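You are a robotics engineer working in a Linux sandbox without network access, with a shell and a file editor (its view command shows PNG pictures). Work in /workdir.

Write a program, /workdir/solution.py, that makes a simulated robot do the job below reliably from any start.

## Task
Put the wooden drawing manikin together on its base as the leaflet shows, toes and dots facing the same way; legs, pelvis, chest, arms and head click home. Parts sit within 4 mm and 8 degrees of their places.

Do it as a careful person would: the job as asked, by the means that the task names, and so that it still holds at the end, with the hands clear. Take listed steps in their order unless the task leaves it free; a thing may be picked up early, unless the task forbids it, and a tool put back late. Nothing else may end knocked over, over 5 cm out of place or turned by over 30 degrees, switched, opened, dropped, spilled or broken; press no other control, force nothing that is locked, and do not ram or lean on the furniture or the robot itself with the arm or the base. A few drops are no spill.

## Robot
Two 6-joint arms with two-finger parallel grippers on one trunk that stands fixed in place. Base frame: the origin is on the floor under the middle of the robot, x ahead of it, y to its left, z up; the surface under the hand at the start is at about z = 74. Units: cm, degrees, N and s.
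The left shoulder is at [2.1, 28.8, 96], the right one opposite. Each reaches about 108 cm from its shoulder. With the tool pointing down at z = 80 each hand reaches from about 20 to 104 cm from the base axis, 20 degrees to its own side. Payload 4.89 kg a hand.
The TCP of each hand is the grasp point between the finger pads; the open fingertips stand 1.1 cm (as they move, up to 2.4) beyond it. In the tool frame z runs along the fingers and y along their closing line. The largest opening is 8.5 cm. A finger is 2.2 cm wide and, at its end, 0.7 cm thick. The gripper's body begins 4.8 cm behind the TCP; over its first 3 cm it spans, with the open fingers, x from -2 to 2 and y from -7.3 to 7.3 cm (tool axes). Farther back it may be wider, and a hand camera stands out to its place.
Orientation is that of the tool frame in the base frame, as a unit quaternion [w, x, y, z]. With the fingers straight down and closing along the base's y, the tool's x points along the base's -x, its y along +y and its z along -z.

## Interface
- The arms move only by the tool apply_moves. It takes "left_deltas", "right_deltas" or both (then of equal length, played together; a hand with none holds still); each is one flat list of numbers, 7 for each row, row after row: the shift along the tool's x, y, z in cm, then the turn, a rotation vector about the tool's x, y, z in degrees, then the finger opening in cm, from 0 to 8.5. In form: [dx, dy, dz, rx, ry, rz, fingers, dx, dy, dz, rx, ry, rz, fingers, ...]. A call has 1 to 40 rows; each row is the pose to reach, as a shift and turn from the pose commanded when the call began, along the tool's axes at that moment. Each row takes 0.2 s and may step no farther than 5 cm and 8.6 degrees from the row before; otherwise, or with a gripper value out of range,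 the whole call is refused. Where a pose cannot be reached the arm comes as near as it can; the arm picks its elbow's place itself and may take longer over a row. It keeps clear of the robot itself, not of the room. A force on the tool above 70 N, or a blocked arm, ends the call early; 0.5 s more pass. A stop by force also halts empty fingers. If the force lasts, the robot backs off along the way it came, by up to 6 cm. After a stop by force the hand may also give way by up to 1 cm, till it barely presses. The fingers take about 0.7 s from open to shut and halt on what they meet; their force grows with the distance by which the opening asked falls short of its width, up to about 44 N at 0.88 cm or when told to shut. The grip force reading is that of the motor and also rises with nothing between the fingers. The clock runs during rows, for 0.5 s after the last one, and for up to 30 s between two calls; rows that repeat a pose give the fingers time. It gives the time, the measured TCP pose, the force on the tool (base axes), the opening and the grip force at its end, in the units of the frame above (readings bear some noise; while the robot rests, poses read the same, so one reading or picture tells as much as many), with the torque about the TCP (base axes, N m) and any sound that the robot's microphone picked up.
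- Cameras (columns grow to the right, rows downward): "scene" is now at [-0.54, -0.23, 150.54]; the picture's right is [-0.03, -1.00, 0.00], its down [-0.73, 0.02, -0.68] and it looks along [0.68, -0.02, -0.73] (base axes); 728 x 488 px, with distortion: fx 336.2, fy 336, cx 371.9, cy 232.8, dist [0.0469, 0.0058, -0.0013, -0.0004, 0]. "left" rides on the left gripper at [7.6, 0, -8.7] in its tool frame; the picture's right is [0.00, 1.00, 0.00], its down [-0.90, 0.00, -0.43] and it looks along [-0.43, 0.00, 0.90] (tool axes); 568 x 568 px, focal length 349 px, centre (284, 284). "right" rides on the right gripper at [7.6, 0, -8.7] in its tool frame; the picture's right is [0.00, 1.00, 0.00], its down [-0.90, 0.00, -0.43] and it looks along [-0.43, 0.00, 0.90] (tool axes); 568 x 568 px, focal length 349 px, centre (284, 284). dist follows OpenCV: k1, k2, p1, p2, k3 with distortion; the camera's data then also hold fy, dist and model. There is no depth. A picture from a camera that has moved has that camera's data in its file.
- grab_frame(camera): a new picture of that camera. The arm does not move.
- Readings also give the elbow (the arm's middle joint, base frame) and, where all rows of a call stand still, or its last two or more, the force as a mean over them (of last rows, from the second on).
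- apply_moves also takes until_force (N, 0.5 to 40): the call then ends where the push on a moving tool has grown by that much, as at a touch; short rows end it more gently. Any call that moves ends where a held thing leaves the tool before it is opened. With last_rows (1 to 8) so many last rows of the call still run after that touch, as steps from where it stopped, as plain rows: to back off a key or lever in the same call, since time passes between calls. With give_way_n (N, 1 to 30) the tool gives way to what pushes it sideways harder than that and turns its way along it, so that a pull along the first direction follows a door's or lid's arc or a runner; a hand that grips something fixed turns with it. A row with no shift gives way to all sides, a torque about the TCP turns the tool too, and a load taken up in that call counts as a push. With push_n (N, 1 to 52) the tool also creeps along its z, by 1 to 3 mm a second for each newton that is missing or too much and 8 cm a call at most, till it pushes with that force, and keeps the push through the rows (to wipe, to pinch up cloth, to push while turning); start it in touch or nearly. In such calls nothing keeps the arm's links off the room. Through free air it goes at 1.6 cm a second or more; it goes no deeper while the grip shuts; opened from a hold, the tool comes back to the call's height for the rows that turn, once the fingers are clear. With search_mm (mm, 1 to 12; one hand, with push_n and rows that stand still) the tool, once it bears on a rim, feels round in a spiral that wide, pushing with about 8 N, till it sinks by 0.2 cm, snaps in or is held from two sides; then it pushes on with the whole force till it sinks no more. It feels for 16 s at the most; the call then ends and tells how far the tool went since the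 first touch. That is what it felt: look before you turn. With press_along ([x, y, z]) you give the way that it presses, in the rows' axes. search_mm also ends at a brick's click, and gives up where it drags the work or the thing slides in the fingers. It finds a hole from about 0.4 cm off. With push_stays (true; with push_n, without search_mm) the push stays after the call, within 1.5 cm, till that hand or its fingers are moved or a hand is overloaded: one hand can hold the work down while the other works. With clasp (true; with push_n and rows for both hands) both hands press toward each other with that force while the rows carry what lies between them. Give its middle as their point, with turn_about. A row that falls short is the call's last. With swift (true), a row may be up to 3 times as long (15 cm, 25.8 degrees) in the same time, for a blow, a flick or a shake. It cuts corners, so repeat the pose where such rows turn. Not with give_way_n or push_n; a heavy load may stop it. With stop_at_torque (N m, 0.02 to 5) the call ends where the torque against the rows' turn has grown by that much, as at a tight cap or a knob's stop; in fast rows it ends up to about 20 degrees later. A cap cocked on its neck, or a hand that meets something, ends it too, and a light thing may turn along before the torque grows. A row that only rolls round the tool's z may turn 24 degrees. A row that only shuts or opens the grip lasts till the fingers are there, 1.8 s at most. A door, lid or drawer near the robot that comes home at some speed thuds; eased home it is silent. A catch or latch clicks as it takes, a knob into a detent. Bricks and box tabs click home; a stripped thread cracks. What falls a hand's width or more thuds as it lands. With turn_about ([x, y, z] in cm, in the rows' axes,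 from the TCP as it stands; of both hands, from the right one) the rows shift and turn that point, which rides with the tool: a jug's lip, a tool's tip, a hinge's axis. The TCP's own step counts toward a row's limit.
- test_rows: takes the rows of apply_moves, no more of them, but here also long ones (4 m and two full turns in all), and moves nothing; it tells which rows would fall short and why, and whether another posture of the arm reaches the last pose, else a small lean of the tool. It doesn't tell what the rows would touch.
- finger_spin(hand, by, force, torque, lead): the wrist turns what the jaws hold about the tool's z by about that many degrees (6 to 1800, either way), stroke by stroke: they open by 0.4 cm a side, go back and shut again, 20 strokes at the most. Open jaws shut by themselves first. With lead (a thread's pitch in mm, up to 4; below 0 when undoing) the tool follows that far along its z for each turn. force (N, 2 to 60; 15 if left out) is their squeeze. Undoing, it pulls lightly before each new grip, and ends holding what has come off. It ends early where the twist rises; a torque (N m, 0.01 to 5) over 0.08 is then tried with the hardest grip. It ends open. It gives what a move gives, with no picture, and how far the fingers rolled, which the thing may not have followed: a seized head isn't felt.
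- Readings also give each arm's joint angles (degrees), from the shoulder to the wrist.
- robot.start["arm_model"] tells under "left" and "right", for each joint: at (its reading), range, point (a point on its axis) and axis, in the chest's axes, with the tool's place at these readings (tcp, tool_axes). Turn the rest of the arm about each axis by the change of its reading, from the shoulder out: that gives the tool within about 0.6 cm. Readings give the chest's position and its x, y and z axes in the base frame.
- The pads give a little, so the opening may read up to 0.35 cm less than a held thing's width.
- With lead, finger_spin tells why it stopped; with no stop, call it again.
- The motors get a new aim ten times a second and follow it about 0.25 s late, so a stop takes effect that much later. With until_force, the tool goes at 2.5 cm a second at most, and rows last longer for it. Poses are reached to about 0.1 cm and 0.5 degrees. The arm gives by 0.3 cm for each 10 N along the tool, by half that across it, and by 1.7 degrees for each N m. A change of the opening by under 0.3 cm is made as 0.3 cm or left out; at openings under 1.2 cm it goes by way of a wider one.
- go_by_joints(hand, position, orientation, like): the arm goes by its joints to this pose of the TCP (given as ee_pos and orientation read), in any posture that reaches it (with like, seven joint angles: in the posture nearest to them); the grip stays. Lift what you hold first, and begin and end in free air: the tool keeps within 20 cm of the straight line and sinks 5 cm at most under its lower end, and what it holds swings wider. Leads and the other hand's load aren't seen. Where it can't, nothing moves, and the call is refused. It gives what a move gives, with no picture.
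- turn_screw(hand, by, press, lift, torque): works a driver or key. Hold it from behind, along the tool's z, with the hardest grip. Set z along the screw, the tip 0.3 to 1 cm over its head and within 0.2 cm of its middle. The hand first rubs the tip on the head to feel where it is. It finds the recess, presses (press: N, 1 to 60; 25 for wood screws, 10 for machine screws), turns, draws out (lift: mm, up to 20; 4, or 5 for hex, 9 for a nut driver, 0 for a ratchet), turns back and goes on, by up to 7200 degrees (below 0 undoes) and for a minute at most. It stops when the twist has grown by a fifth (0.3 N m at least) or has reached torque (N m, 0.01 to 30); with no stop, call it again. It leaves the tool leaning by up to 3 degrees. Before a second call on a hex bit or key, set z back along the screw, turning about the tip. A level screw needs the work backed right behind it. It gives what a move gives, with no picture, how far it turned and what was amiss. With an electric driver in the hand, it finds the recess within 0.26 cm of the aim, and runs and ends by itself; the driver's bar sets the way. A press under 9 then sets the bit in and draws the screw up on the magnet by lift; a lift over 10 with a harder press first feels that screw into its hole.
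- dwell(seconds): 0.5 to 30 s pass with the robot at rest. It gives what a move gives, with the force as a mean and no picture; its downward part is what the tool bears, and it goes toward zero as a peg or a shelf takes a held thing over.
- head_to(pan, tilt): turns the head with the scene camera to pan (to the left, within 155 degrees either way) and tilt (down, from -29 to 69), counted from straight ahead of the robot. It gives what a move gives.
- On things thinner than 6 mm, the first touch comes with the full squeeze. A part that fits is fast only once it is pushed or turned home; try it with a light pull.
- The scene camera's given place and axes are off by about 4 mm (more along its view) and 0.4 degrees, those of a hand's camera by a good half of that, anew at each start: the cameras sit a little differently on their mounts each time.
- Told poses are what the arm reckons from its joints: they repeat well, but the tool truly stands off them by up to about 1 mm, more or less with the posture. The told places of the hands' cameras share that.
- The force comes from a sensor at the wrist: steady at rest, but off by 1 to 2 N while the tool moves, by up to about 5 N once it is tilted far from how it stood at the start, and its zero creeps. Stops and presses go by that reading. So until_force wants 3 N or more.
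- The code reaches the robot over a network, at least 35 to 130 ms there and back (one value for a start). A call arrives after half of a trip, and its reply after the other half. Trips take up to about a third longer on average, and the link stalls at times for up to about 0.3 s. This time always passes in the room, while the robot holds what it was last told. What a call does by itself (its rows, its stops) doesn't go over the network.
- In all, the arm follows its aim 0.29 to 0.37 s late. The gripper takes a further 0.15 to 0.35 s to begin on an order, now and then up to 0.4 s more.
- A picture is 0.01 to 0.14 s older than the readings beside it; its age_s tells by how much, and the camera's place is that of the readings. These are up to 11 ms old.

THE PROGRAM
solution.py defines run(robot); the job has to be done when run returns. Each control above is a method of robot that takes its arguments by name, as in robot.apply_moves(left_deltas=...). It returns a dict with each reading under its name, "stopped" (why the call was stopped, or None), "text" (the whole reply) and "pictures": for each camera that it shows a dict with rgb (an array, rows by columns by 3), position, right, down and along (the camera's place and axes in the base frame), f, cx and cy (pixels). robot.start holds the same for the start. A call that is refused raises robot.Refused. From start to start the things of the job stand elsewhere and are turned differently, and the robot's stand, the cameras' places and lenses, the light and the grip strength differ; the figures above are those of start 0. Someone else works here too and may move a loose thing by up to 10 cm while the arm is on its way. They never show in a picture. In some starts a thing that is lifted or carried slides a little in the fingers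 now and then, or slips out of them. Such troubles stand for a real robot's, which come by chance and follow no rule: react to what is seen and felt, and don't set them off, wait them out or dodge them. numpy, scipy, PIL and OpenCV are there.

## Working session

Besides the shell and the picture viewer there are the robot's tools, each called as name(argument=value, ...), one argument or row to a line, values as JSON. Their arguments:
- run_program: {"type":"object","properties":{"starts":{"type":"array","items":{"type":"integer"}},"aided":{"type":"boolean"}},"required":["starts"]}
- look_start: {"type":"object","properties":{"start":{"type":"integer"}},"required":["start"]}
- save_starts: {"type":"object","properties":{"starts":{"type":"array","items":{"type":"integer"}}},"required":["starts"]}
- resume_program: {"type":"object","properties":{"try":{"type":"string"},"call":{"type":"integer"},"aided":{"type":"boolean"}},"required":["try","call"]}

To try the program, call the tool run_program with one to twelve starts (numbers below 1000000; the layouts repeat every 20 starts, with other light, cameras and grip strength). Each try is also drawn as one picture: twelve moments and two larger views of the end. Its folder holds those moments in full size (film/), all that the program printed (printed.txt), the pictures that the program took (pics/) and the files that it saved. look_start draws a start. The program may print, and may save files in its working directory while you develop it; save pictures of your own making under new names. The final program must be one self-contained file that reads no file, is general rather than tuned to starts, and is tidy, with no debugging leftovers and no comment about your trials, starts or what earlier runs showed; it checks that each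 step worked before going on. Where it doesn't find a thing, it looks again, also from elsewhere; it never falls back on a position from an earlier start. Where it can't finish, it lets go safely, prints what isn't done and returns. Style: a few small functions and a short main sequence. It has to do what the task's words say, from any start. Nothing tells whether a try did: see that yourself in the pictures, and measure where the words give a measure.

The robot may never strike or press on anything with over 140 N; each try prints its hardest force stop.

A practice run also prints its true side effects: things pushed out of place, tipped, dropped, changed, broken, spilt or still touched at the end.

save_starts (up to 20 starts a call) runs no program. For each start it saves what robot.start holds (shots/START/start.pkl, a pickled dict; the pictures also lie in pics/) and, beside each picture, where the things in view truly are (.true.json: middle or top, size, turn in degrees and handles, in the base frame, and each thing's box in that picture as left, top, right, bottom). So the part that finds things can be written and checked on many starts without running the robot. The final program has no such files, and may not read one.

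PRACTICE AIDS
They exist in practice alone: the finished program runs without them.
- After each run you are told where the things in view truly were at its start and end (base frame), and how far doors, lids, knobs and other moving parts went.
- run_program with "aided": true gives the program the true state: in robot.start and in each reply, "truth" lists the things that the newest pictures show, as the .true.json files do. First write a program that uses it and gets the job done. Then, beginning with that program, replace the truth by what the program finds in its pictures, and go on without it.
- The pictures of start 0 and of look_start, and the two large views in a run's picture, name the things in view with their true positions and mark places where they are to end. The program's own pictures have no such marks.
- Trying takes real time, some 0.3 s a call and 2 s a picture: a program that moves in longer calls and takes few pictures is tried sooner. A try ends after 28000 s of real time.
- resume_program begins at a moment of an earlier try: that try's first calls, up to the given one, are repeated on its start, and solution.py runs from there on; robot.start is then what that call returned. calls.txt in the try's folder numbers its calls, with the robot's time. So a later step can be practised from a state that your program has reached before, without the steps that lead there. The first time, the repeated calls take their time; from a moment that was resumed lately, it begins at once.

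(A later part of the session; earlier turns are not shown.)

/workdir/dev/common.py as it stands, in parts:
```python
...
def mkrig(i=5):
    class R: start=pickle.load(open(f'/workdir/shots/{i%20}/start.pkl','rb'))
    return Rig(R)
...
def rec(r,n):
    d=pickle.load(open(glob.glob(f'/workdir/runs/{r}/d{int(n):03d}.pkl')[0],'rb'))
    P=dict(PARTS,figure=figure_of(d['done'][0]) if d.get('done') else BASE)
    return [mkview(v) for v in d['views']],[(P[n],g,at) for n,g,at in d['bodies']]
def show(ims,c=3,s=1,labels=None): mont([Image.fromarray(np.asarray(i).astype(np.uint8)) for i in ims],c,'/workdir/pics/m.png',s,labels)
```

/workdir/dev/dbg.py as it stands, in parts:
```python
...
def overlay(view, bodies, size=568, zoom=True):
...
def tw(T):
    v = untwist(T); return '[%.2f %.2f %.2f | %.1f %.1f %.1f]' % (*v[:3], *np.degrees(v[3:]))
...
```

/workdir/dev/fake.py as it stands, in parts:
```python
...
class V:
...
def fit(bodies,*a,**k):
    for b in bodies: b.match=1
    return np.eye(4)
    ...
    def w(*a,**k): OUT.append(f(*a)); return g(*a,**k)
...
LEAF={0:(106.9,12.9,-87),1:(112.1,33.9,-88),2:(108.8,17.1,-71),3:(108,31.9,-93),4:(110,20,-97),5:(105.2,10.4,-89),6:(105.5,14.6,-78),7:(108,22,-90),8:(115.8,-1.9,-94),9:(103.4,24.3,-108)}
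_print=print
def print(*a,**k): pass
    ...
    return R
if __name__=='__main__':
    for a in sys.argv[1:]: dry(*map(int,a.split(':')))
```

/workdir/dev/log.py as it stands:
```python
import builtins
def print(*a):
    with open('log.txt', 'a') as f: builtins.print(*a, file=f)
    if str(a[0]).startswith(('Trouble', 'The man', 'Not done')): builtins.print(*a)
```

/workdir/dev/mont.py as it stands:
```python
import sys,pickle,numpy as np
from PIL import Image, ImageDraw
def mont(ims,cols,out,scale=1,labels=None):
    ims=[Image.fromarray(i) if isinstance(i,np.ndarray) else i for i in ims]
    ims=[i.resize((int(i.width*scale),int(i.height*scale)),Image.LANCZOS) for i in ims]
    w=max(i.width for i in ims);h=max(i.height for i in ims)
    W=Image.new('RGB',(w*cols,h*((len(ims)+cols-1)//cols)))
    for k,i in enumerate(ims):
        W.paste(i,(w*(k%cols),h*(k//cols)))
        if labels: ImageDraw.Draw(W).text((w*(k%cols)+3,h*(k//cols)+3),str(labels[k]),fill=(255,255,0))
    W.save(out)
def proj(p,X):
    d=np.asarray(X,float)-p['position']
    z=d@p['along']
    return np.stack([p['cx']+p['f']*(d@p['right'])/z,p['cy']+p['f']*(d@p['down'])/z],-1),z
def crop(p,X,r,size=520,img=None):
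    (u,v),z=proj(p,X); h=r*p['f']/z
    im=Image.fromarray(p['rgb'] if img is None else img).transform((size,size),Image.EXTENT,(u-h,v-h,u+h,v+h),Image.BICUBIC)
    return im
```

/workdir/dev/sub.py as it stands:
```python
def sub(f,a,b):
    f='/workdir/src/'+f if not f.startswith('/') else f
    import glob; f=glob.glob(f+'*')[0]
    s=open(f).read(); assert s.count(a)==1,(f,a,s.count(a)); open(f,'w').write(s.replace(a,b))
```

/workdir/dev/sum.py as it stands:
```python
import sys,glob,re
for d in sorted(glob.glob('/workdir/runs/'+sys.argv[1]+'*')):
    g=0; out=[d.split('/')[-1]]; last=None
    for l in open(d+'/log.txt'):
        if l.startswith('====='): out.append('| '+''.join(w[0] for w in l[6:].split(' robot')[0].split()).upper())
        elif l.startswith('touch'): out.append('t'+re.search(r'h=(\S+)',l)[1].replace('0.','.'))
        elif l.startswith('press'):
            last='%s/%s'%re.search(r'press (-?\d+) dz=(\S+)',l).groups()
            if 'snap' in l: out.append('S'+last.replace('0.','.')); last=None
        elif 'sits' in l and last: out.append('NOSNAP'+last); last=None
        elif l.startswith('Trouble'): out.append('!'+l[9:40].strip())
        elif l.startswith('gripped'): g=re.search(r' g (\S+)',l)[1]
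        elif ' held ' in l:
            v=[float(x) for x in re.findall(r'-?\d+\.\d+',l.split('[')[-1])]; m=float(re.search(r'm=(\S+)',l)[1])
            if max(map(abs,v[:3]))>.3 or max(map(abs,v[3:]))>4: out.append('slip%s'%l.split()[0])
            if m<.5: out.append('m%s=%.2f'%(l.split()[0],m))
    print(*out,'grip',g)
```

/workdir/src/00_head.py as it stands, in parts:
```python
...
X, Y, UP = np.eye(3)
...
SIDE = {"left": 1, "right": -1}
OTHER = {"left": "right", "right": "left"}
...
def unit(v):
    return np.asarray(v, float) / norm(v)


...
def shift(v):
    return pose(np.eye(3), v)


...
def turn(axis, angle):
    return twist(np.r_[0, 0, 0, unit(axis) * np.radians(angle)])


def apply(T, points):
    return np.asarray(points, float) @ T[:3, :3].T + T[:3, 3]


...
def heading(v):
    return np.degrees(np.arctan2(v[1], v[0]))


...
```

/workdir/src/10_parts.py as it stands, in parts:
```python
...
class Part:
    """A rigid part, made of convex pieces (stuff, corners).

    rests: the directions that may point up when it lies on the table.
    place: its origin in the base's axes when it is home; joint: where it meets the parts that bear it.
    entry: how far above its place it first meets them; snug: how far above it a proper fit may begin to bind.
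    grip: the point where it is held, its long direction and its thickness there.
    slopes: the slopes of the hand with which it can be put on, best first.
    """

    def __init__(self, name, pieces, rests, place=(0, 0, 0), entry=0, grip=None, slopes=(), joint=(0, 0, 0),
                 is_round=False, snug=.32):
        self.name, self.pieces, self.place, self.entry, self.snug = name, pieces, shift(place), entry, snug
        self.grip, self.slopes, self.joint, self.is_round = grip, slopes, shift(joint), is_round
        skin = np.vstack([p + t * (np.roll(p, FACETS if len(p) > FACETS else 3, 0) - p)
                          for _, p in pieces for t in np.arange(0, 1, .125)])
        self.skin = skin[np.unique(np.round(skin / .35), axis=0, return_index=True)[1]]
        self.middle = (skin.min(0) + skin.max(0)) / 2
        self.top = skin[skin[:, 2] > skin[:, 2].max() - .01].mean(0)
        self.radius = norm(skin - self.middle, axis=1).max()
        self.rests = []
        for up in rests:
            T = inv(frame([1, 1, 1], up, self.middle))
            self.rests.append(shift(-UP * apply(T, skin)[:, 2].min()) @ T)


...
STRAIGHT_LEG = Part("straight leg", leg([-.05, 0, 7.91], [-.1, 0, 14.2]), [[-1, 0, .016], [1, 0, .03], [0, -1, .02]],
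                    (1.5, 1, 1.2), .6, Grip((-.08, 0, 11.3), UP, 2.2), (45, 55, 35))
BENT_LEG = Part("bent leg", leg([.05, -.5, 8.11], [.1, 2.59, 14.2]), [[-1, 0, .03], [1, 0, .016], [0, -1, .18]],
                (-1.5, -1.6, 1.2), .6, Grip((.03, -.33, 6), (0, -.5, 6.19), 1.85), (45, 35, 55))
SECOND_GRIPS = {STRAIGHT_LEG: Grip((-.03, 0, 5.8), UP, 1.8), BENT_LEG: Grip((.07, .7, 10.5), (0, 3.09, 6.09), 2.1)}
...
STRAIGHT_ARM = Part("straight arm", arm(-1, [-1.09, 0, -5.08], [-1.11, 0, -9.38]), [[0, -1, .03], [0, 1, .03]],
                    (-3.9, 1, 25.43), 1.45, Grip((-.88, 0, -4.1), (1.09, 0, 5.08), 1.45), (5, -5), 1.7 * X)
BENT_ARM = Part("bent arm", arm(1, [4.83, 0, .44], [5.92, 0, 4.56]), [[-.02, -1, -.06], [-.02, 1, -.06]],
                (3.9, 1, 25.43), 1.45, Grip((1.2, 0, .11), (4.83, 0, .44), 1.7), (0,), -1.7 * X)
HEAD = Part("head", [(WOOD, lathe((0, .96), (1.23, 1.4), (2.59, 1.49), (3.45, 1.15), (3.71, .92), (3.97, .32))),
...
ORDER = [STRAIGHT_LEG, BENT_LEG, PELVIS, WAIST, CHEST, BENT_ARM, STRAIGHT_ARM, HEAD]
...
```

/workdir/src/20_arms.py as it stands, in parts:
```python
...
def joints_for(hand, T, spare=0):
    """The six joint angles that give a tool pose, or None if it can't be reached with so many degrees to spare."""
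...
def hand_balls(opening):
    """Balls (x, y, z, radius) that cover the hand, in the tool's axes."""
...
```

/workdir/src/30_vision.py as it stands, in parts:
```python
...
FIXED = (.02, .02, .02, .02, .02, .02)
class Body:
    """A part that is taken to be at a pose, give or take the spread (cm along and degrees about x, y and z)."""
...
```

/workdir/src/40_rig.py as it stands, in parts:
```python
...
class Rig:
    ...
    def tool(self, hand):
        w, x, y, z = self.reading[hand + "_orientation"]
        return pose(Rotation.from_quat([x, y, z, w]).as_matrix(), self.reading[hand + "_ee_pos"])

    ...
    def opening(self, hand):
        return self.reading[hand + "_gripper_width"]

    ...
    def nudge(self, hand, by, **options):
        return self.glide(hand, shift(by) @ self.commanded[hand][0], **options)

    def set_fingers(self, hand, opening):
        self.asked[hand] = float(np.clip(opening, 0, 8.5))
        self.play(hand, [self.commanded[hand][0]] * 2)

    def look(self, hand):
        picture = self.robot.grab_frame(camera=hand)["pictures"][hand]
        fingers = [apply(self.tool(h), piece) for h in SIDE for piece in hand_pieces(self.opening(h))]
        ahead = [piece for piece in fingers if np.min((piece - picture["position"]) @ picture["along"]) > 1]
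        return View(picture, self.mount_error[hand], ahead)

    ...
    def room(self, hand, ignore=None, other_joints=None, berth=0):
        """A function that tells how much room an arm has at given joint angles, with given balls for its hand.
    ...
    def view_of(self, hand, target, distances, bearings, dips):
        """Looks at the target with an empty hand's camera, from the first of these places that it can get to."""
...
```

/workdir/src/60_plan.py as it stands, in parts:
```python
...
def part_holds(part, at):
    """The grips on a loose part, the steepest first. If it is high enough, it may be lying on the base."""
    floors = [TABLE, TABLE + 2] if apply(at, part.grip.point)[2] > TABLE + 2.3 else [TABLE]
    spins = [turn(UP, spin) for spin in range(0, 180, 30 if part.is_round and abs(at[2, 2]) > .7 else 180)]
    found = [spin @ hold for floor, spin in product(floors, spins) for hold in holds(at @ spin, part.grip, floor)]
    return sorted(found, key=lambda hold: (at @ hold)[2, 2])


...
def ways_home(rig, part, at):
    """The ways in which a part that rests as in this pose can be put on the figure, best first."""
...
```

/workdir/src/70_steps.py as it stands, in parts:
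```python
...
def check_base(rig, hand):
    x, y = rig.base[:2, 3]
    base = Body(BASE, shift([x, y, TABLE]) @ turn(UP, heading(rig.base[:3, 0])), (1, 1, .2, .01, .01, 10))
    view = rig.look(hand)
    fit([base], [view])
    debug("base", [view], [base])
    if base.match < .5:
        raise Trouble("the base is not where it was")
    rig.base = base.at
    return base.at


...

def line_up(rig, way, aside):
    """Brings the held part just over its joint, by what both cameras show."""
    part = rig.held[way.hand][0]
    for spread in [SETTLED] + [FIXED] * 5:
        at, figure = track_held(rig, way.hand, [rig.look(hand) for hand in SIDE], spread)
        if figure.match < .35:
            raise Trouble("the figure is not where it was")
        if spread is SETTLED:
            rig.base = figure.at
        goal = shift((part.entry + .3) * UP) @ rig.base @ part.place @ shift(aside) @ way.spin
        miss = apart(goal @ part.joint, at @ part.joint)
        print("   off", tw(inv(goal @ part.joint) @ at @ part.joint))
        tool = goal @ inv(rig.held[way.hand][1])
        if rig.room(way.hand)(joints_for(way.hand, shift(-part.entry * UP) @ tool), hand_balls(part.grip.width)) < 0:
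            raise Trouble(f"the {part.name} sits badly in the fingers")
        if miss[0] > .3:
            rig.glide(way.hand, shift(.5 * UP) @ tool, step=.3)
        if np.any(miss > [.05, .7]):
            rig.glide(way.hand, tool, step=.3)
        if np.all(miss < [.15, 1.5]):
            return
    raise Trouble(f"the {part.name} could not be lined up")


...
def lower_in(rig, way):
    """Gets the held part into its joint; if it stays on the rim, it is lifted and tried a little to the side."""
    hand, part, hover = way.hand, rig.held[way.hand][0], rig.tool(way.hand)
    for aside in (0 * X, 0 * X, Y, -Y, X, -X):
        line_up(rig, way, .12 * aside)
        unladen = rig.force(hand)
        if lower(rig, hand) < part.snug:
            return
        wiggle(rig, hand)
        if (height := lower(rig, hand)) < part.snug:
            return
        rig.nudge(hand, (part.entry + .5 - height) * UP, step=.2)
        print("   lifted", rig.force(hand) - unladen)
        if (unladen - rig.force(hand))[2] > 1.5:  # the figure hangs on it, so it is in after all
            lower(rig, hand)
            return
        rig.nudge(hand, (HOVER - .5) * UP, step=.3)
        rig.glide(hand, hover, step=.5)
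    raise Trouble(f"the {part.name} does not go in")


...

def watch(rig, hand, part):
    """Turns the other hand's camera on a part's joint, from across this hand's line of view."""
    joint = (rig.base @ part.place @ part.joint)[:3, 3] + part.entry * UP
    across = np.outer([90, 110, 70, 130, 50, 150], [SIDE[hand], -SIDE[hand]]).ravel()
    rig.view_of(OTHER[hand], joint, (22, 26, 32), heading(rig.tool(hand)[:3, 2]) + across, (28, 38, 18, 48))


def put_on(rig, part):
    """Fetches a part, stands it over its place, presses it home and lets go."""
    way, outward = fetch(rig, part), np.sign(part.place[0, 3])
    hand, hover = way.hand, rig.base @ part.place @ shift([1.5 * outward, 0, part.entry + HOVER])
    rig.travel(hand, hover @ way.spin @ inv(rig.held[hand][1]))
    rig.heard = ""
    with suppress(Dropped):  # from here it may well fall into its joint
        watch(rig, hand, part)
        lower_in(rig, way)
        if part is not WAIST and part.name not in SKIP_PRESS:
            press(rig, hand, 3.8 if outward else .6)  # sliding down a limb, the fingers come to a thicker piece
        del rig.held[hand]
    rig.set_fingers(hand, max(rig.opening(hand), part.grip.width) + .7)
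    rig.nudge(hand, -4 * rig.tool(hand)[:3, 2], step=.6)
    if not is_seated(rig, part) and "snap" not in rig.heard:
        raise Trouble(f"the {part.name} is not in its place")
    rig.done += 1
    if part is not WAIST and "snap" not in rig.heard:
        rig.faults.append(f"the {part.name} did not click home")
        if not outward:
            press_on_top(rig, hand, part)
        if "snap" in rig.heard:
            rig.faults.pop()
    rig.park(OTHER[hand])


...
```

resume_program(
  try="016_start6",
  call=354,
)

```text
start 6: the program ran to its end; ended at 835 s after 11 calls; force stops 0; side effects: none; picture: runs/026_start6/film.png
truly, at the start (base frame, cm): manikin base middle [77.1, 9.3, 74.9], turned 178.0 degrees; waist ball middle [75.6, 22.3, 74.9], turned -8.0 degrees; straight leg middle [61.9, -23.4, 75.1], turned -94.0 degrees; bent leg middle [64.8, 22.3, 75.1], turned -84.0 degrees; pelvis block middle [76.3, -6.6, 75.1], turned 82.0 degrees; chest block middle [63.6, 41.2, 75.7], turned 138.0 degrees; straight arm middle [77.8, 37.9, 74.7], turned -114.0 degrees; bent arm middle [83.7, -23.6, 74.6], turned -91.0 degrees; manikin head middle [64.0, 0.6, 75.4], turned -50.0 degrees
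truly, at the end (base frame, cm): manikin base middle [74.3, 7.1, 74.9], turned -23.0 degrees; waist ball middle [74.7, 8.0, 93.7], turned 109.0 degrees; straight leg middle [75.6, 6.5, 83.0], turned -22.0 degrees; bent leg middle [72.5, 6.3, 83.0], turned -22.0 degrees; pelvis block middle [74.7, 8.0, 92.9], turned -23.0 degrees; chest block middle [74.7, 8.0, 98.4], turned -23.0 degrees; straight arm middle [71.4, 9.3, 93.9], turned -20.0 degrees; bent arm middle [80.4, 5.6, 102.4], turned -23.0 degrees; manikin head middle [74.7, 7.9, 103.7], turned 51.0 degrees; leaflet middle [105.5, 14.6, 87.3], turned -78.0 degrees
truly, parts that move: red mailer right inner wall turns from 90 (shut) to 0 (open) degrees: 0 at the start, 0 to 0 on the way, 0 at the end; red mailer right wall top turns from 90 (shut) to 0 (open) degrees: -0 at the start, -0 to -0 on the way, -0 at the end; red mailer right outer wall turns from 90 (shut) to 0 (open) degrees: -0 at the start, -0 to -0 on the way, -0 at the end; red mailer right front ear turns from 90 (shut) to 0 (open) degrees: -0 at the start, -0 to -0 on the way, -0 at the end; red mailer right back ear turns from 90 (shut) to 0 (open) degrees: 0 at the start, 0 to 0 on the way, 0 at the end
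[ 2.6 -0.3 -1.9]
[2.7, 0.0, -1.9]
[2.7, 0.1, -1.7]
[2.8, -0.1, -1.9]
[2.8, -0.1, -1.8]
[2.4, 0.0, 1.7]
[2.4, 0.1, 1.9]
[2.1, 0.0, 2.1]
[2.3, 0.0, 1.9]
```

```bash
cd /workdir && python3 - <<'E'
import sys; sys.path.insert(0,'dev')
from sub import sub
sub('70','''(1, 1, .2, .01, .01, 10))
    view = rig.look(hand)
    fit([base], [view])''','''(1, 1, .02, .01, .01, 10))
    view = rig.look(hand)
    fit([base], [view], mount_spread=.15)''')
sub('70','[2] > 1.5:  # the figure','[2] > 2.5:  # the figure')
sub('10','''    place: its origin in the base's axes when it is home; joint''','''    place: its origin, and yaw: its turn, in the base's axes when it is home; joint''')
sub('10','''is_round=False, snug=.32):
        self.name, self.pieces, self.place, self.entry, self.snug = name, pieces, shift(place), entry, snug
''','''is_round=False, snug=.32, yaw=0):
        self.name, self.pieces, self.place = name, pieces, shift(place) @ turn(UP, yaw)
        self.entry, self.snug = entry, snug
''')
sub('10','(1.5, 1, 1.2), .6','(1.5, .95, 1.2), .6')
sub('10','1.85), (45, 35, 55))','1.85), (45, 35, 55), yaw=1.3)')
sub('10','(-3.9, 1, 25.43)','(-3.94, .97, 25.43)')
sub('10','(3.9, 1, 25.43)','(3.94, .97, 25.43)')
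s=open('src/70_steps.py').read()
a=s.index('def watch('); b=s.index('def put_on(')
s=s[:a]+s[b:]
s=s.replace('''def line_up(rig, way, aside):''','''def watch(rig, hand, angle, dip):
    """Turns the other hand's camera on the held part's joint, at about this angle to the hand that holds it."""
    part = rig.held[hand][0]
    joint = (rig.base @ part.place @ part.joint)[:3, 3] + part.entry * UP
    across = np.outer(sorted(range(150, 49, -20), key=lambda a: abs(a - angle)), [SIDE[hand], -SIDE[hand]]).ravel()
    dips = sorted(range(48, 17, -10), key=lambda d: abs(d - dip))
    rig.view_of(OTHER[hand], joint, (22, 26, 32), heading(rig.tool(hand)[:3, 2]) + across, dips)


def line_up(rig, way, aside):''')
s=s.replace('''    for aside in (0 * X, 0 * X, Y, -Y, X, -X):
        line_up(rig, way, .12 * aside)
''','''    for aside, viewpoint in zip((0 * X, 0 * X, -Y, Y, X, -X), [(90, 28), (130, 48), (50, 38)] * 2):
        watch(rig, hand, *viewpoint)
        line_up(rig, way, .12 * aside)
''').replace('''        watch(rig, hand, part)
''','').replace('if it stays on the rim, it is lifted and tried a little to the side.','if it stays on the rim, it is lifted, seen from elsewhere and tried anew.')
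open('src/70_steps.py','w').write(s)
E
cat > dev/drop.py <<'E'
# forced drops, once for each part, over the figure
_dropped, _line_up = set(), line_up
def line_up(rig, way, aside):
    part = rig.held[way.hand][0]
    if part not in _dropped:
        _dropped.add(part)
        rng = np.random.default_rng(int(abs(rig.robot.start['left_ee_pos'][0]) * 100) + len(_dropped) + int(rig.robot.start['pictures']['left']['rgb'].sum()))
        r = rng.choice([0, 2, 4]) if not part.is_round else 0
        rig.nudge(way.hand, .5 * UP * (r > 0))
        rig.nudge(way.hand, -r * unit(rig.tool(way.hand)[:3, 2] * [1, 1, 0]), step=.5)
        print('FORCED DROP', part.name, r)
        rig.set_fingers(way.hand, rig.opening(way.hand) + 1)
        rig.set_fingers(way.hand, 0)
        rig.nudge(way.hand, r * unit(rig.tool(way.hand)[:3, 2] * [1, 1, 0]), step=.5)
    return _line_up(rig, way, aside)
E
sed -i "s/        elif l.startswith('Trouble')/        elif l.startswith('FORCED'): out.append('DROP'+l.split()[-1])\n        elif l.startswith('Trouble')/" dev/sum.py
cat >> dev/fake.py <<'E'
E
python3 - <<'E'
s=open('/workdir/dev/fake.py').read()
s=s.replace("OUT=[]\n","""import os
if os.environ.get('RIM'):
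    _n=Counter(); _lower=lower
    def lower(rig,hand):
        p=rig.held[hand][0]; _n[p]+=1
        return p.entry if _n[p]<5 else _lower(rig,hand)
OUT=[]
""",1)
open('/workdir/dev/fake.py','w').write(s)
E
RIM=1 python3 dev/fake.py 0 1 & RIM=1 python3 dev/fake.py 5 8; wait; dev/mk.sh dev/dbg.py dev/log.py dev/drop.py
```

```text
5 None [73.  3.] cpu 30 t 959 n 359 minx 59 (edge 57) maxz 111 slide SL:r46(22/-90/28) SL:r46(22/-110/28) SL:r46(22/-70/28) BL:r42(22/-90/18) BL:r42(22/-130/38) BL:r42(22/-90/18) mvP mvC mvSA mvH P:l24(22/90/28) P:l24(22/130/48) P:l24(22/90/38) WB:r50(22/-110/18) WB:r50(22/-130/38) WB:r50(22/-110/18) C:l45(22/130/28) C:l45(22/130/28) C:l45(22/130/28) BA:r-4(22/-90/28) BA:r-4(22/-130/48) BA:r-4(22/-50/38) SA:r7(22/-90/28) SA:r7(22/-130/48) SA:r7(22/-50/38) H:l44(22/110/28) H:l44(22/130/38) H:l44(22/110/28)
0 None [73.  3.] cpu 30 t 926 n 347 minx 60 (edge 57) maxz 111 slide SL:r46(22/-90/28) SL:r46(22/-110/28) SL:r46(22/-70/28) BL:r42(22/-90/18) BL:r42(22/-130/38) BL:r42(22/-90/18) mvP mvC mvSA P:l34(22/110/28) P:l34(22/130/48) P:l34(22/110/38) WB:l50(22/110/18) WB:l50(22/130/38) WB:l50(22/110/18) C:l45(22/130/28) C:l45(22/130/28) C:l45(22/130/28) BA:r-4(22/-90/28) BA:r-4(22/-130/48) BA:r-4(22/-50/38) SA:r-8(22/-90/28) SA:r-8(22/-130/48) SA:r-8(22/-50/38) H:r44(22/-110/28) H:r44(22/-130/38) H:r44(22/-110/28)
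1 None [78.  3.] cpu 16 t 676 n 242 minx 56 (edge 68) maxz 113 mvP slide SL:r46(22/-90/28) BL:r42(22/-90/18) mvC mvSA mvP P:l34(22/110/28) WB:l50(22/110/18) C:l45(22/130/28) BA:r-4(22/-90/28) SA:r7(22/-90/28) H:l44(22/110/28)
8 None [73. -1.] cpu 23 t 652 n 229 minx 62 (edge 61) maxz 111 slide SL:r46(22/-90/28) BL:r42(22/-90/18) mvP mvC mvSA P:l34(22/110/28) WB:l50(22/110/18) C:l45(22/130/28) BA:r-4(22/-90/28) SA:r7(22/-90/28) H:r44(22/-110/28)
```

run_program(
  starts=[40,65,68,69],
)

```text
start 40: the program ran to its end; ended at 2000 s after 905 calls; force stops 0; side effects: none; picture: runs/027_start40/film.png
truly, at the start (base frame, cm): manikin base middle [63.1, -8.2, 74.9], turned -161.0 degrees; waist ball middle [90.1, 18.0, 74.9], turned -12.0 degrees; straight leg middle [59.8, -27.9, 75.1], turned -92.0 degrees; bent leg middle [63.8, 14.6, 75.1], turned -106.0 degrees; pelvis block middle [76.9, -19.1, 75.1], turned -11.0 degrees; chest block middle [85.5, 3.0, 75.7], turned -131.0 degrees; straight arm middle [78.1, 15.9, 74.7], turned -107.0 degrees; bent arm middle [69.8, -34.8, 74.6], turned -110.0 degrees; manikin head middle [84.0, -32.1, 75.4], turned -139.0 degrees
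truly, at the end (base frame, cm): manikin base middle [73.3, 3.3, 74.9], turned -23.0 degrees; waist ball middle [73.6, 4.3, 93.7], turned -63.0 degrees; straight leg middle [74.5, 2.8, 83.0], turned -22.0 degrees; bent leg middle [71.4, 2.6, 83.0], turned -21.0 degrees; pelvis block middle [73.6, 4.2, 92.9], turned -23.0 degrees; chest block middle [73.6, 4.2, 98.4], turned -24.0 degrees; straight arm middle [68.0, 15.0, 74.5], turned -65.0 degrees; bent arm middle [65.0, -29.9, 74.6], turned -113.0 degrees; manikin head middle [84.0, -32.1, 75.4], turned -139.0 degrees; crayon box middle [68.0, 58.5, 74.8], turned 7.0 degrees; red mailer right inner wall middle [68.7, 67.6, 74.1], turned to 0.0 degrees (shut 90.0, open 0.0); red mailer right front ear middle [61.0, 74.3, 74.1], turned to -0.0 degrees (shut 90.0, open 0.0); red mailer right wall top middle [68.7, 70.5, 74.1], turned to -0.0 degrees (shut 90.0, open 0.0); nib box middle [79.0, 58.0, 74.8], turned -100.0 degrees; red mailer right outer wall middle [68.7, 73.5, 74.1], turned to -0.0 degrees (shut 90.0, open 0.0)
truly, parts that move: red mailer right inner wall turns from 90 (shut) to 0 (open) degrees: 0 at the start, 0 to 0 on the way, 0 at the end; red mailer right front ear turns from 90 (shut) to 0 (open) degrees: -0 at the start, -0 to -0 on the way, -0 at the end; red mailer right wall top turns from 90 (shut) to 0 (open) degrees: -0 at the start, -0 to -0 on the way, -0 at the end; red mailer right outer wall turns from 90 (shut) to 0 (open) degrees: -0 at the start, -0 to -0 on the way, -0 at the end
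Trouble: the straight leg is no longer in the fingers
Trouble: the bent leg is not in its place
Trouble: the pelvis has shifted in the fingers
Trouble: the chest is no longer in the fingers
Trouble: the chest is not in its place
Trouble: the bent arm has shifted in the fingers
Trouble: no grip was found for the bent arm
Trouble: no grip was found for the bent arm
Trouble: no grip was found for the bent arm
Trouble: no grip was found for the bent arm
Not done: the bent arm is not on; the straight arm is not on; the head is not on

start 65: the program ran to its end; ended at 843 s after 292 calls; force stops 0; side effects: none; picture: runs/027_start65/film.png
truly, at the start (base frame, cm): manikin base middle [70.4, -1.5, 74.9], turned 162.0 degrees; waist ball middle [89.0, -18.6, 74.9], turned -89.0 degrees; straight leg middle [59.4, -24.5, 75.1], turned -89.0 degrees; bent leg middle [66.2, 24.2, 75.1], turned -88.0 degrees; pelvis block middle [79.3, -16.0, 75.1], turned 147.0 degrees; chest block middle [87.4, 16.6, 75.7], turned 127.0 degrees; straight arm middle [85.6, 25.8, 74.7], turned -88.0 degrees; bent arm middle [67.3, -22.2, 74.6], turned -88.0 degrees; manikin head middle [86.3, -3.2, 75.4], turned -158.0 degrees; leaflet middle [105.2, 10.4, 87.3], turned -89.0 degrees
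truly, at the end (base frame, cm): manikin base middle [72.9, 2.7, 74.9], turned -22.0 degrees; waist ball middle [89.0, -18.6, 74.9], turned -89.0 degrees; straight leg middle [74.2, 2.1, 83.1], turned -22.0 degrees; bent leg middle [68.6, 8.5, 75.1], turned -122.0 degrees; pelvis block middle [79.3, -16.0, 75.1], turned 147.0 degrees; chest block middle [87.4, 16.6, 75.7], turned 127.0 degrees; straight arm middle [85.6, 25.8, 74.7], turned -88.0 degrees; bent arm middle [67.3, -22.2, 74.6], turned -88.0 degrees; manikin head middle [86.3, -3.2, 75.4], turned -158.0 degrees; crayon box middle [68.0, 63.5, 74.8], turned 7.0 degrees; red mailer right inner wall middle [68.7, 72.6, 74.1], turned to 0.0 degrees (shut 90.0, open 0.0); nib box middle [79.0, 63.0, 74.8], turned -100.0 degrees; red mailer right front ear middle [61.1, 79.3, 74.1], turned to -0.0 degrees (shut 90.0, open 0.0); red mailer right wall top middle [68.7, 75.5, 74.1], turned to -0.0 degrees (shut 90.0, open 0.0)
truly, parts that move: red mailer right inner wall turns from 90 (shut) to 0 (open) degrees: 0 at the start, 0 to 0 on the way, 0 at the end; red mailer right front ear turns from 90 (shut) to 0 (open) degrees: -0 at the start, -0 to -0 on the way, -0 at the end; red mailer right wall top turns from 90 (shut) to 0 (open) degrees: -0 at the start, -0 to -0 on the way, -0 at the end
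Trouble: the base is not where it was
Trouble: the bent leg is not in its place
Trouble: no grip was found for the bent leg
Trouble: no grip was found for the bent leg
Trouble: no grip was found for the bent leg
Trouble: no grip was found for the bent leg
Not done: the bent leg is not on; the pelvis is not on; the waist ball is not on; the chest is not on; the bent arm is not on; the straight arm is not on; the head is not on

start 68: the program ran to its end; ended at 910 s after 302 calls; force stops 0; side effects: none; picture: runs/027_start68/film.png
truly, at the start (base frame, cm): manikin base middle [81.2, -16.7, 74.9], turned -134.0 degrees; waist ball middle [62.3, -0.9, 74.9], turned 112.0 degrees; straight leg middle [68.1, -40.1, 75.1], turned -53.0 degrees; bent leg middle [69.0, 15.3, 75.1], turned -97.0 degrees; pelvis block middle [98.8, -7.9, 75.1], turned 42.0 degrees; chest block middle [82.5, 8.6, 75.7], turned -63.0 degrees; straight arm middle [87.5, 19.0, 74.7], turned -73.0 degrees; bent arm middle [89.7, -42.0, 74.6], turned -104.0 degrees; manikin head middle [65.8, -23.1, 75.4], turned 127.0 degrees
truly, at the end (base frame, cm): manikin base middle [73.1, -1.0, 74.9], turned -23.0 degrees; waist ball middle [62.3, -0.9, 74.9], turned 112.0 degrees; straight leg middle [74.3, -1.6, 83.1], turned -23.0 degrees; bent leg middle [71.4, 7.8, 75.0], turned 10.0 degrees; pelvis block middle [98.8, -7.9, 75.1], turned 42.0 degrees; chest block middle [82.5, 8.6, 75.7], turned -63.0 degrees; straight arm middle [87.5, 19.0, 74.7], turned -73.0 degrees; bent arm middle [89.7, -42.0, 74.6], turned -104.0 degrees; manikin head middle [65.8, -23.1, 75.4], turned 127.0 degrees; crayon box middle [73.0, 53.5, 74.8], turned 7.0 degrees; red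 mailer right front ear middle [66.1, 69.3, 74.1], turned to -0.0 degrees (shut 90.0, open 0.0); red mailer right inner wall middle [73.7, 62.6, 74.1], turned to 0.0 degrees (shut 90.0, open 0.0); red mailer right wall top middle [73.7, 65.5, 74.1], turned to -0.0 degrees (shut 90.0, open 0.0); red mailer right outer wall middle [73.7, 68.5, 74.1], turned to -0.0 degrees (shut 90.0, open 0.0)
truly, parts that move: red mailer right inner wall turns from 90 (shut) to 0 (open) degrees: 0 at the start, 0 to 0 on the way, 0 at the end; red mailer right wall top turns from 90 (shut) to 0 (open) degrees: -0 at the start, -0 to -0 on the way, -0 at the end; red mailer right front ear turns from 90 (shut) to 0 (open) degrees: -0 at the start, -0 to -0 on the way, -0 at the end; red mailer right outer wall turns from 90 (shut) to 0 (open) degrees: -0 at the start, -0 to -0 on the way, -0 at the end
Trouble: the bent leg is not in its place
Trouble: no grip was found for the bent leg
Trouble: no grip was found for the bent leg
Trouble: no grip was found for the bent leg
Trouble: no grip was found for the bent leg
Not done: the bent leg is not on; the pelvis is not on; the waist ball is not on; the chest is not on; the bent arm is not on; the straight arm is not on; the head is not on

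start 69: the program ran to its end; ended at 909 s after 305 calls; force stops 0; side effects: none; picture: runs/027_start69/film.png
truly, at the start (base frame, cm): manikin base middle [69.3, 8.7, 74.9], turned 79.0 degrees; waist ball middle [62.9, -4.4, 74.9], turned 153.0 degrees; straight leg middle [64.9, -18.7, 75.1], turned -101.0 degrees; bent leg middle [62.0, 27.4, 75.1], turned -99.0 degrees; pelvis block middle [89.5, -19.0, 75.1], turned 52.0 degrees; chest block middle [74.0, 50.1, 75.7], turned -50.0 degrees; straight arm middle [75.7, 27.8, 74.7], turned -91.0 degrees; bent arm middle [78.2, -22.1, 74.6], turned -94.0 degrees; manikin head middle [82.3, 14.7, 75.4], turned 81.0 degrees
truly, at the end (base frame, cm): manikin base middle [73.0, 3.1, 74.9], turned -21.0 degrees; waist ball middle [62.9, -4.4, 74.9], turned 153.0 degrees; straight leg middle [74.3, 2.5, 83.1], turned -21.0 degrees; bent leg middle [68.7, 9.0, 75.1], turned -139.0 degrees; pelvis block middle [89.5, -19.0, 75.1], turned 52.0 degrees; chest block middle [74.0, 50.1, 75.7], turned -50.0 degrees; straight arm middle [75.7, 27.8, 74.7], turned -91.0 degrees; bent arm middle [78.2, -22.1, 74.6], turned -94.0 degrees; manikin head middle [82.3, 14.7, 75.4], turned 81.0 degrees; crayon box middle [68.0, 73.5, 74.8], turned 7.0 degrees
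Trouble: the straight leg is not where it was
Trouble: the bent leg is not in its place
Trouble: no grip was found for the bent leg
Trouble: no grip was found for the bent leg
Trouble: no grip was found for the bent leg
Trouble: no grip was found for the bent leg
Not done: the bent leg is not on; the pelvis is not on; the waist ball is not on; the chest is not on; the bent arm is not on; the straight arm is not on; the head is not on
```

```bash
cd /workdir && python3 dev/sum.py 027; for s in 40 65 68 69; do grep examine runs/027_start$s/log.txt | tail -1 | cut -c1-100; done
```

```text
027_start40 | SL !the straight leg is no longer i | SL DROP0 slip13 slip14 t.06 S12/-.11 | BL slip20 DROP4 !the bent leg is not in its plac | BL t.50 t.13 S13/-.18 | P DROP0 slip44 m44=0.34 !the pelvis has shifted in the f | P slip48 m48=0.42 t.08 S10/-.12 | WB DROP0 | C !the chest is no longer in the f | C DROP4 !the chest is not in its place | C t.93 t.13 S13/-.13 | BA DROP4 slip77 m77=0.23 !the bent arm has shifted in the | BA !no grip was found for the bent | BA !no grip was found for the bent | BA !no grip was found for the bent | BA !no grip was found for the bent grip 41.8
027_start65 !the base is not where it was | SL DROP2 slip12 t.10 S10/-.13 | BL DROP4 !the bent leg is not in its plac | BL !no grip was found for the bent | BL !no grip was found for the bent | BL !no grip was found for the bent | BL !no grip was found for the bent grip 36.0
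027_start68 | SL DROP0 slip8 t.13 S10/-.15 | BL slip14 DROP4 !the bent leg is not in its plac | BL !no grip was found for the bent | BL !no grip was found for the bent | BL !no grip was found for the bent | BL !no grip was found for the bent grip 31.7
027_start69 | SL !the straight leg is not where i | SL DROP4 slip13 t.11 S10/-.14 | BL DROP4 !the bent leg is not in its plac | BL !no grip was found for the bent | BL !no grip was found for the bent | BL !no grip was found for the bent | BL !no grip was found for the bent grip 31.0
127 examine bent arm m=1.00 d=[-0.02 -0.02 0.04 | 0.6 -0.2 0.1] 1.00 
37 examine bent leg m=0.98 d=[-0.53 -0.38 0.50 | -1.4 -5.2 2.4] 0.98 
45 examine bent leg m=0.98 d=[-0.04 0.00 -0.03 | 0.2 -0.4 -0.0] 0.98 
38 examine bent leg m=0.98 d=[-0.09 -0.05 0.14 | 2.9 1.1 0.3] 0.98 
```

```bash
cd /workdir && python3 - <<'E'
exec(open('/workdir/dev/common.py').read())
ims=[]
for r,n in (('027_start40',127),('027_start65',37),('027_start68',45),('027_start69',38)):
    V,B=rec(r,n); print(r,[(p.name,tw(at),at[2,:3]) for p,_,at in B][:1])
    ims+=[overlay(v,[Body(B[0][0],B[0][2],FIXED)],450,False) for v in V]
show(ims,4,.9)
E
awk '/FORCED DROP bent arm/{f=1} f' runs/027_start40/log.txt | cut -c1-150 | head -30
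```

```text
027_start40 [('bent arm', '[68.63 -29.10 74.98 | 60.6 -87.3 -83.3]', array([-0.015,  0.998, -0.057]))]
027_start65 [('bent leg', '[64.32 1.94 75.01 | -91.4 -50.6 -92.4]', array([ 1.   , -0.003,  0.013]))]
027_start68 [('bent leg', '[63.74 6.22 74.93 | -8.4 87.6 7.6]', array([-0.999, -0.012,  0.036]))]
027_start69 [('bent leg', '[62.71 4.04 74.99 | -102.6 -38.3 -104.5]', array([1.   , 0.003, 0.017]))]
FORCED DROP bent arm 4
77 held bent arm m=0.23 d=[-0.17 -0.04 0.18 | 0.7 -2.8 0.5] 0.92 [-0.91 0.12 0.44 | -1.1 19.6 -2.7]
Trouble: the bent arm has shifted in the fingers
78 survey straight arm m=0.00 d=[-0.00 -0.00 0.00 | 0.0 0.0 0.0] 0.00 0.00 0.00 
===== bent arm robot time 1364.9 cpu 331
79 examine bent arm m=1.00 d=[-0.02 -0.01 0.05 | 0.6 0.1 0.1] 1.00 
80 examine bent arm m=0.99 d=[-0.00 -0.03 0.04 | 0.8 0.4 0.1] 0.99 
81 before grip bent arm m=1.00 d=[0.02 0.02 -0.03 | 0.1 -0.3 0.1] 
gripped t 1400.6 [ 69.1 -29.2  76.6] F [-0.6, -1.2, 0.6] T [0.21, -0.08, -0.03] w 1.68 g 41.6 stop  {}
82 held bent arm m=0.97 d=[-0.02 0.05 -0.07 | 3.2 0.6 0.5] 0.00 [0.02 -0.01 0.11 | -1.8 -2.6 -0.5]
83 examine bent arm m=1.00 d=[-0.01 -0.02 0.06 | 0.7 0.0 0.1] 1.00 
84 examine bent arm m=1.00 d=[-0.01 -0.02 0.04 | 0.6 -0.2 0.1] 1.00 
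85 before grip bent arm m=0.99 d=[0.03 0.02 -0.03 | 0.2 -0.2 0.1] 
gripped t 1442.8 [ 68.08 -29.99  76.57] F [0.2, -1.9, 0.9] T [0.33, 0.04, -0.02] w 1.72 g 41.9 stop  {}
86 held bent arm m=0.97 d=[-0.00 -0.02 -0.06 | 0.6 0.4 -0.1] 0.00 [0.03 -0.02 0.08 | -0.6 -0.4 0.1]
87 examine bent arm m=1.00 d=[-0.01 -0.03 0.04 | 0.4 -0.3 0.1] 1.00 
88 examine bent arm m=1.00 d=[-0.02 -0.01 0.04 | 0.5 -0.5 0.1] 1.00 
89 before grip bent arm m=0.91 d=[-0.06 -0.05 -0.04 | 2.3 -0.6 0.1] 
gripped t 1490.6 [ 68.   -30.14  76.57] F [0.3, -2.0, 1.6] T [0.3, 0.05, -0.03] w 1.72 g 42.4 stop  {}
90 held bent arm m=1.00 d=[0.00 0.06 -0.05 | -1.9 0.6 0.9] 0.00 [0.16 -0.05 0.09 | -0.2 -2.0 -0.9]
Trouble: no grip was found for the bent arm
91 survey bent arm m=0.00 d=[-0.00 -0.00 -0.00 | -0.0 -0.0 -0.0] 0.00 0.00 0.00 
===== bent arm robot time 1529.7 cpu 362
92 examine bent arm m=1.00 d=[-0.01 -0.02 0.04 | 0.6 -0.1 0.1] 1.00 
93 examine bent arm m=1.00 d=[-0.02 -0.02 0.05 | 0.9 -0.2 0.1] 1.00 
94 before grip bent arm m=0.89 d=[-0.04 -0.03 -0.03 | 1.9 -0.6 0.1] 
gripped t 1576.5 [ 68.02 -30.16  76.59] F [0.3, -1.4, 0.3] T [0.24, 0.06, -0.01] w 1.68 g 41.6 stop  {}
95 held bent arm m=0.99 d=[-0.03 0.02 -0.10 | -1.4 0.5 0.7] 0.00 [0.08 -0.05 0.13 | -0.2 -1.5 -0.7]
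96 examine bent arm m=1.00 d=[-0.02 -0.02 0.03 | 0.6 -0.0 0.1] 1.00 
97 examine bent arm m=1.00 d=[-0.01 -0.02 0.04 | 0.5 -0.4 0.1] 1.00 
```

View /workdir/pics/m.png

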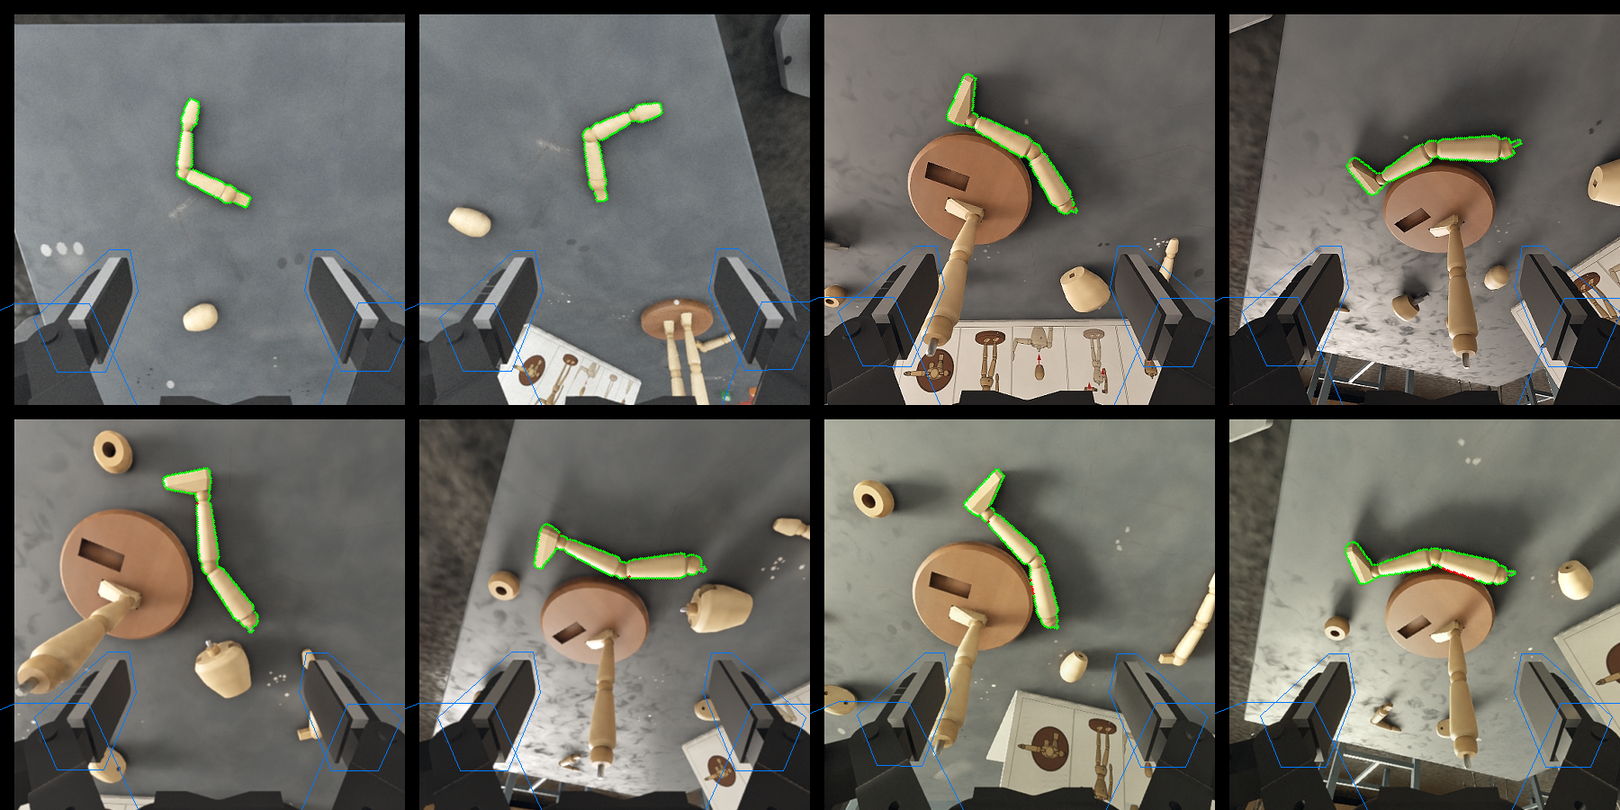

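```bash
cd /workdir && cat > dev/t13.py <<'E'
exec(open('/workdir/dev/fake.py').read().split("if __name__")[0])
rig=mkrig(5); x,y,a=LEAF[5]; cells=apply(shift([x,y,74])@turn(UP,a+90),list(product(range(-9,20,2),range(-20,21,2),[0]))); rig.leaflets=np.vstack([cells+[h/4,0,h] for h in range(0,30,2)])
for bx,by in ((73,3),(78,3),(66,10)):
  rig.base=shift([bx,by,74])@turn(UP,-22); _print(bx,by)
  for k,p in enumerate(ORDER):
    rig.done=k; out=[]
    for r in p.rests:
        W=ways_home(rig,p,shift([70,30,74])@r); out.append('%s:%s'%(r[2,:3].round(1),dict(Counter(w.hand[0] for w in W))))
    _print('  ',p.name,*out)
rig.base=shift([73,3,74])@turn(UP,-22)
for p in (BENT_ARM,STRAIGHT_ARM):
    rig.done=ORDER.index(p); at=shift([70,30,74])@p.rests[1]
    for hold in part_holds(p,at):
        tool=rig.base@p.place@hold
        for h in SIDE:
            q=joints_for(h,tool,5)
            if q is not None and rig.room(h,p)(q,hand_balls(p.grip.width))>.25: _print(p.name,h,'head %.0f slope %.0f'%(heading(tool[:3,2]),np.degrees(np.arcsin(-tool[2,2]))),'cam',hold[:3,0].round(1),q.round())
E
python3 dev/t13.py
```

```text
73 3
   straight leg [-1. -0.  0.]:{'l': 6, 'r': 6} [1. 0. 0.]:{} [-0. -1.  0.]:{'r': 6}
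   bent leg [-1. -0.  0.]:{'l': 6, 'r': 6} [ 1. -0.  0.]:{} [-0.  -1.   0.2]:{'r': 12}
   pelvis [ 0.   1.  -0.3]:{'l': 6} [ 0.  -1.  -0.3]:{'r': 6} [-0.  1. -0.]:{'l': 6} [ 0. -1. -0.]:{'r': 6} [0. 0. 1.]:{'r': 6, 'l': 6}
   waist ball [0. 0. 1.]:{'r': 140, 'l': 138} [0. 1. 0.]:{}
   chest [0.  1.  0.1]:{'l': 8} [-0.  -1.   0.1]:{'r': 8, 'l': 1} [0. 0. 1.]:{'r': 16, 'l': 16} [ 1. -0.  0.]:{}
   bent arm [-0.  -1.  -0.1]:{'r': 6} [-0.   1.  -0.1]:{}
   straight arm [-0. -1.  0.]:{'r': 4} [0. 1. 0.]:{'l': 2}
   head [0.  1.  0.1]:{'l': 25, 'r': 18} [0. 0. 1.]:{'r': 227, 'l': 238}
78 3
   straight leg [-1. -0.  0.]:{'l': 6, 'r': 6} [1. 0. 0.]:{} [-0. -1.  0.]:{'r': 6}
   bent leg [-1. -0.  0.]:{'l': 6, 'r': 6} [ 1. -0.  0.]:{} [-0.  -1.   0.2]:{'r': 12}
   pelvis [ 0.   1.  -0.3]:{'l': 6} [ 0.  -1.  -0.3]:{'r': 6} [-0.  1. -0.]:{'l': 6} [ 0. -1. -0.]:{'r': 6} [0. 0. 1.]:{'r': 6, 'l': 6}
   waist ball [0. 0. 1.]:{'r': 116, 'l': 138} [0. 1. 0.]:{}
   chest [0.  1.  0.1]:{'l': 8} [-0.  -1.   0.1]:{'r': 8, 'l': 1} [0. 0. 1.]:{'r': 16, 'l': 16} [ 1. -0.  0.]:{}
   bent arm [-0.  -1.  -0.1]:{'r': 6} [-0.   1.  -0.1]:{}
   straight arm [-0. -1.  0.]:{'r': 4} [0. 1. 0.]:{'l': 2}
   head [0.  1.  0.1]:{'l': 24, 'r': 16} [0. 0. 1.]:{'r': 221, 'l': 238}
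66 10
   straight leg [-1. -0.  0.]:{'l': 6, 'r': 6} [1. 0. 0.]:{} [-0. -1.  0.]:{'r': 6}
   bent leg [-1. -0.  0.]:{'l': 6, 'r': 6} [ 1. -0.  0.]:{} [-0.  -1.   0.2]:{'r': 12}
   pelvis [ 0.   1.  -0.3]:{'l': 6} [ 0.  -1.  -0.3]:{'r': 6} [-0.  1. -0.]:{'l': 6} [ 0. -1. -0.]:{'r': 6} [0. 0. 1.]:{'r': 6, 'l': 6}
   waist ball [0. 0. 1.]:{'r': 140, 'l': 174} [0. 1. 0.]:{}
   chest [0.  1.  0.1]:{'l': 8} [-0.  -1.   0.1]:{'r': 8, 'l': 1} [0. 0. 1.]:{'r': 16, 'l': 16} [ 1. -0.  0.]:{}
   bent arm [-0.  -1.  -0.1]:{'r': 7} [-0.   1.  -0.1]:{'l': 3}
   straight arm [-0. -1.  0.]:{'r': 4} [0. 1. 0.]:{'l': 1}
   head [0.  1.  0.1]:{'l': 25, 'r': 23} [0. 0. 1.]:{'r': 246, 'l': 266}
bent arm left head -71 slope -6 cam [-0.7 -0.7 -0. ] [  2.  65.  68. 239.  22. 103.]
bent arm left head -71 slope -6 cam [0.7 0.7 0. ] [  2.  65.  68. 239.  22. -77.]
bent arm left head -66 slope -6 cam [0.7 0.7 0. ] [  2.  63.  73. 239.  27. -79.]
bent arm left head -66 slope -6 cam [-0.7 -0.7 -0. ] [  2.  63.  73. 239.  27. 101.]
bent arm left head -61 slope -6 cam [-0.6 -0.8 -0. ] [  3.  61.  78. 240.  33.  99.]
bent arm left head -61 slope -6 cam [0.6 0.8 0. ] [  3.  61.  78. 240.  33. -81.]
straight arm left head -112 slope 2 cam [-0.2  0.  -1. ] [  -1.   56.   55.   25.   23. -164.]
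straight arm left head -112 slope 2 cam [ 0.2 -0.   1. ] [-1. 56. 55. 25. 23. 16.]
straight arm left head -113 slope 7 cam [-0.2  0.1 -1. ] [  -1.   52.   59.   37.   25. -153.]
straight arm left head -113 slope 7 cam [ 0.2 -0.1  1. ] [-1. 52. 59. 37. 25. 27.]
straight arm left head -111 slope -3 cam [0.2 0.1 1. ] [-1. 60. 51. 12. 22.  4.]
straight arm left head -114 slope 11 cam [-0.2  0.2 -1. ] [  -0.   49.   62.   47.   27. -144.]
straight arm left head -114 slope 11 cam [ 0.2 -0.2  1. ] [-0. 49. 62. 47. 27. 36.]
straight arm left head -110 slope -8 cam [0.2 0.1 1. ] [-1. 64. 46. -1. 23. -8.]
straight arm left head -109 slope -13 cam [-0.2 -0.2 -1. ] [ -1.  69.  41. -14.  24. 161.]
straight arm left head -115 slope 16 cam [-0.2  0.3 -0.9] [   0.   47.   63.   55.   30. -136.]
straight arm left head -115 slope 16 cam [ 0.2 -0.3  0.9] [ 0. 47. 63. 55. 30. 44.]
straight arm left head -109 slope -13 cam [0.2 0.2 1. ] [ -1.  69.  41. -14.  24. -19.]
straight arm left head -116 slope 21 cam [-0.2  0.4 -0.9] [   1.   46.   64.   62.   33. -130.]
straight arm left head -116 slope 21 cam [ 0.2 -0.4  0.9] [ 1. 46. 64. 62. 33. 50.]
straight arm left head -108 slope -18 cam [-0.2 -0.3 -0.9] [ -1.  73.  37. -25.  25. 150.]
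straight arm left head -108 slope -18 cam [0.2 0.3 0.9] [ -1.  73.  37. -25.  25. -30.]
straight arm left head -118 slope 26 cam [-0.2  0.4 -0.9] [   1.   45.   65.   67.   36. -125.]
straight arm left head -118 slope 26 cam [ 0.2 -0.4  0.9] [ 1. 45. 65. 67. 36. 55.]
straight arm left head -106 slope -23 cam [-0.2 -0.4 -0.9] [ -0.  77.  34. -34.  28. 141.]
straight arm left head -106 slope -23 cam [0.2 0.4 0.9] [ -0.  77.  34. -34.  28. -39.]
straight arm left head -119 slope 31 cam [-0.2  0.5 -0.8] [   2.   43.   65.   72.   40. -120.]
straight arm left head -119 slope 31 cam [ 0.2 -0.5  0.8] [ 2. 43. 65. 72. 40. 60.]
straight arm left head -105 slope -28 cam [-0.2 -0.5 -0.9] [  0.  81.  32. -41.  31. 134.]
straight arm left head -105 slope -28 cam [0.2 0.5 0.9] [  0.  81.  32. -41.  31. -46.]
straight arm left head -104 slope -32 cam [-0.2 -0.5 -0.8] [  1.  83.  31. -47.  35. 127.]
straight arm left head -121 slope 36 cam [-0.2  0.6 -0.8] [   3.   43.   65.   75.   44. -116.]
straight arm left head -121 slope 36 cam [ 0.2 -0.6  0.8] [ 3. 43. 65. 75. 44. 64.]
straight arm left head -104 slope -32 cam [0.2 0.5 0.8] [  1.  83.  31. -47.  35. -53.]
straight arm left head -122 slope 41 cam [ 0.2 -0.7  0.7] [ 4. 42. 64. 78. 48. 67.]
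straight arm left head -122 slope 41 cam [-0.2  0.7 -0.7] [   4.   42.   64.   78.   48. -113.]
straight arm left head -124 slope 45 cam [-0.1  0.7 -0.7] [   6.   41.   64.   80.   52. -110.]
straight arm left head -124 slope 45 cam [ 0.1 -0.7  0.7] [ 6. 41. 64. 80. 52. 70.]
```

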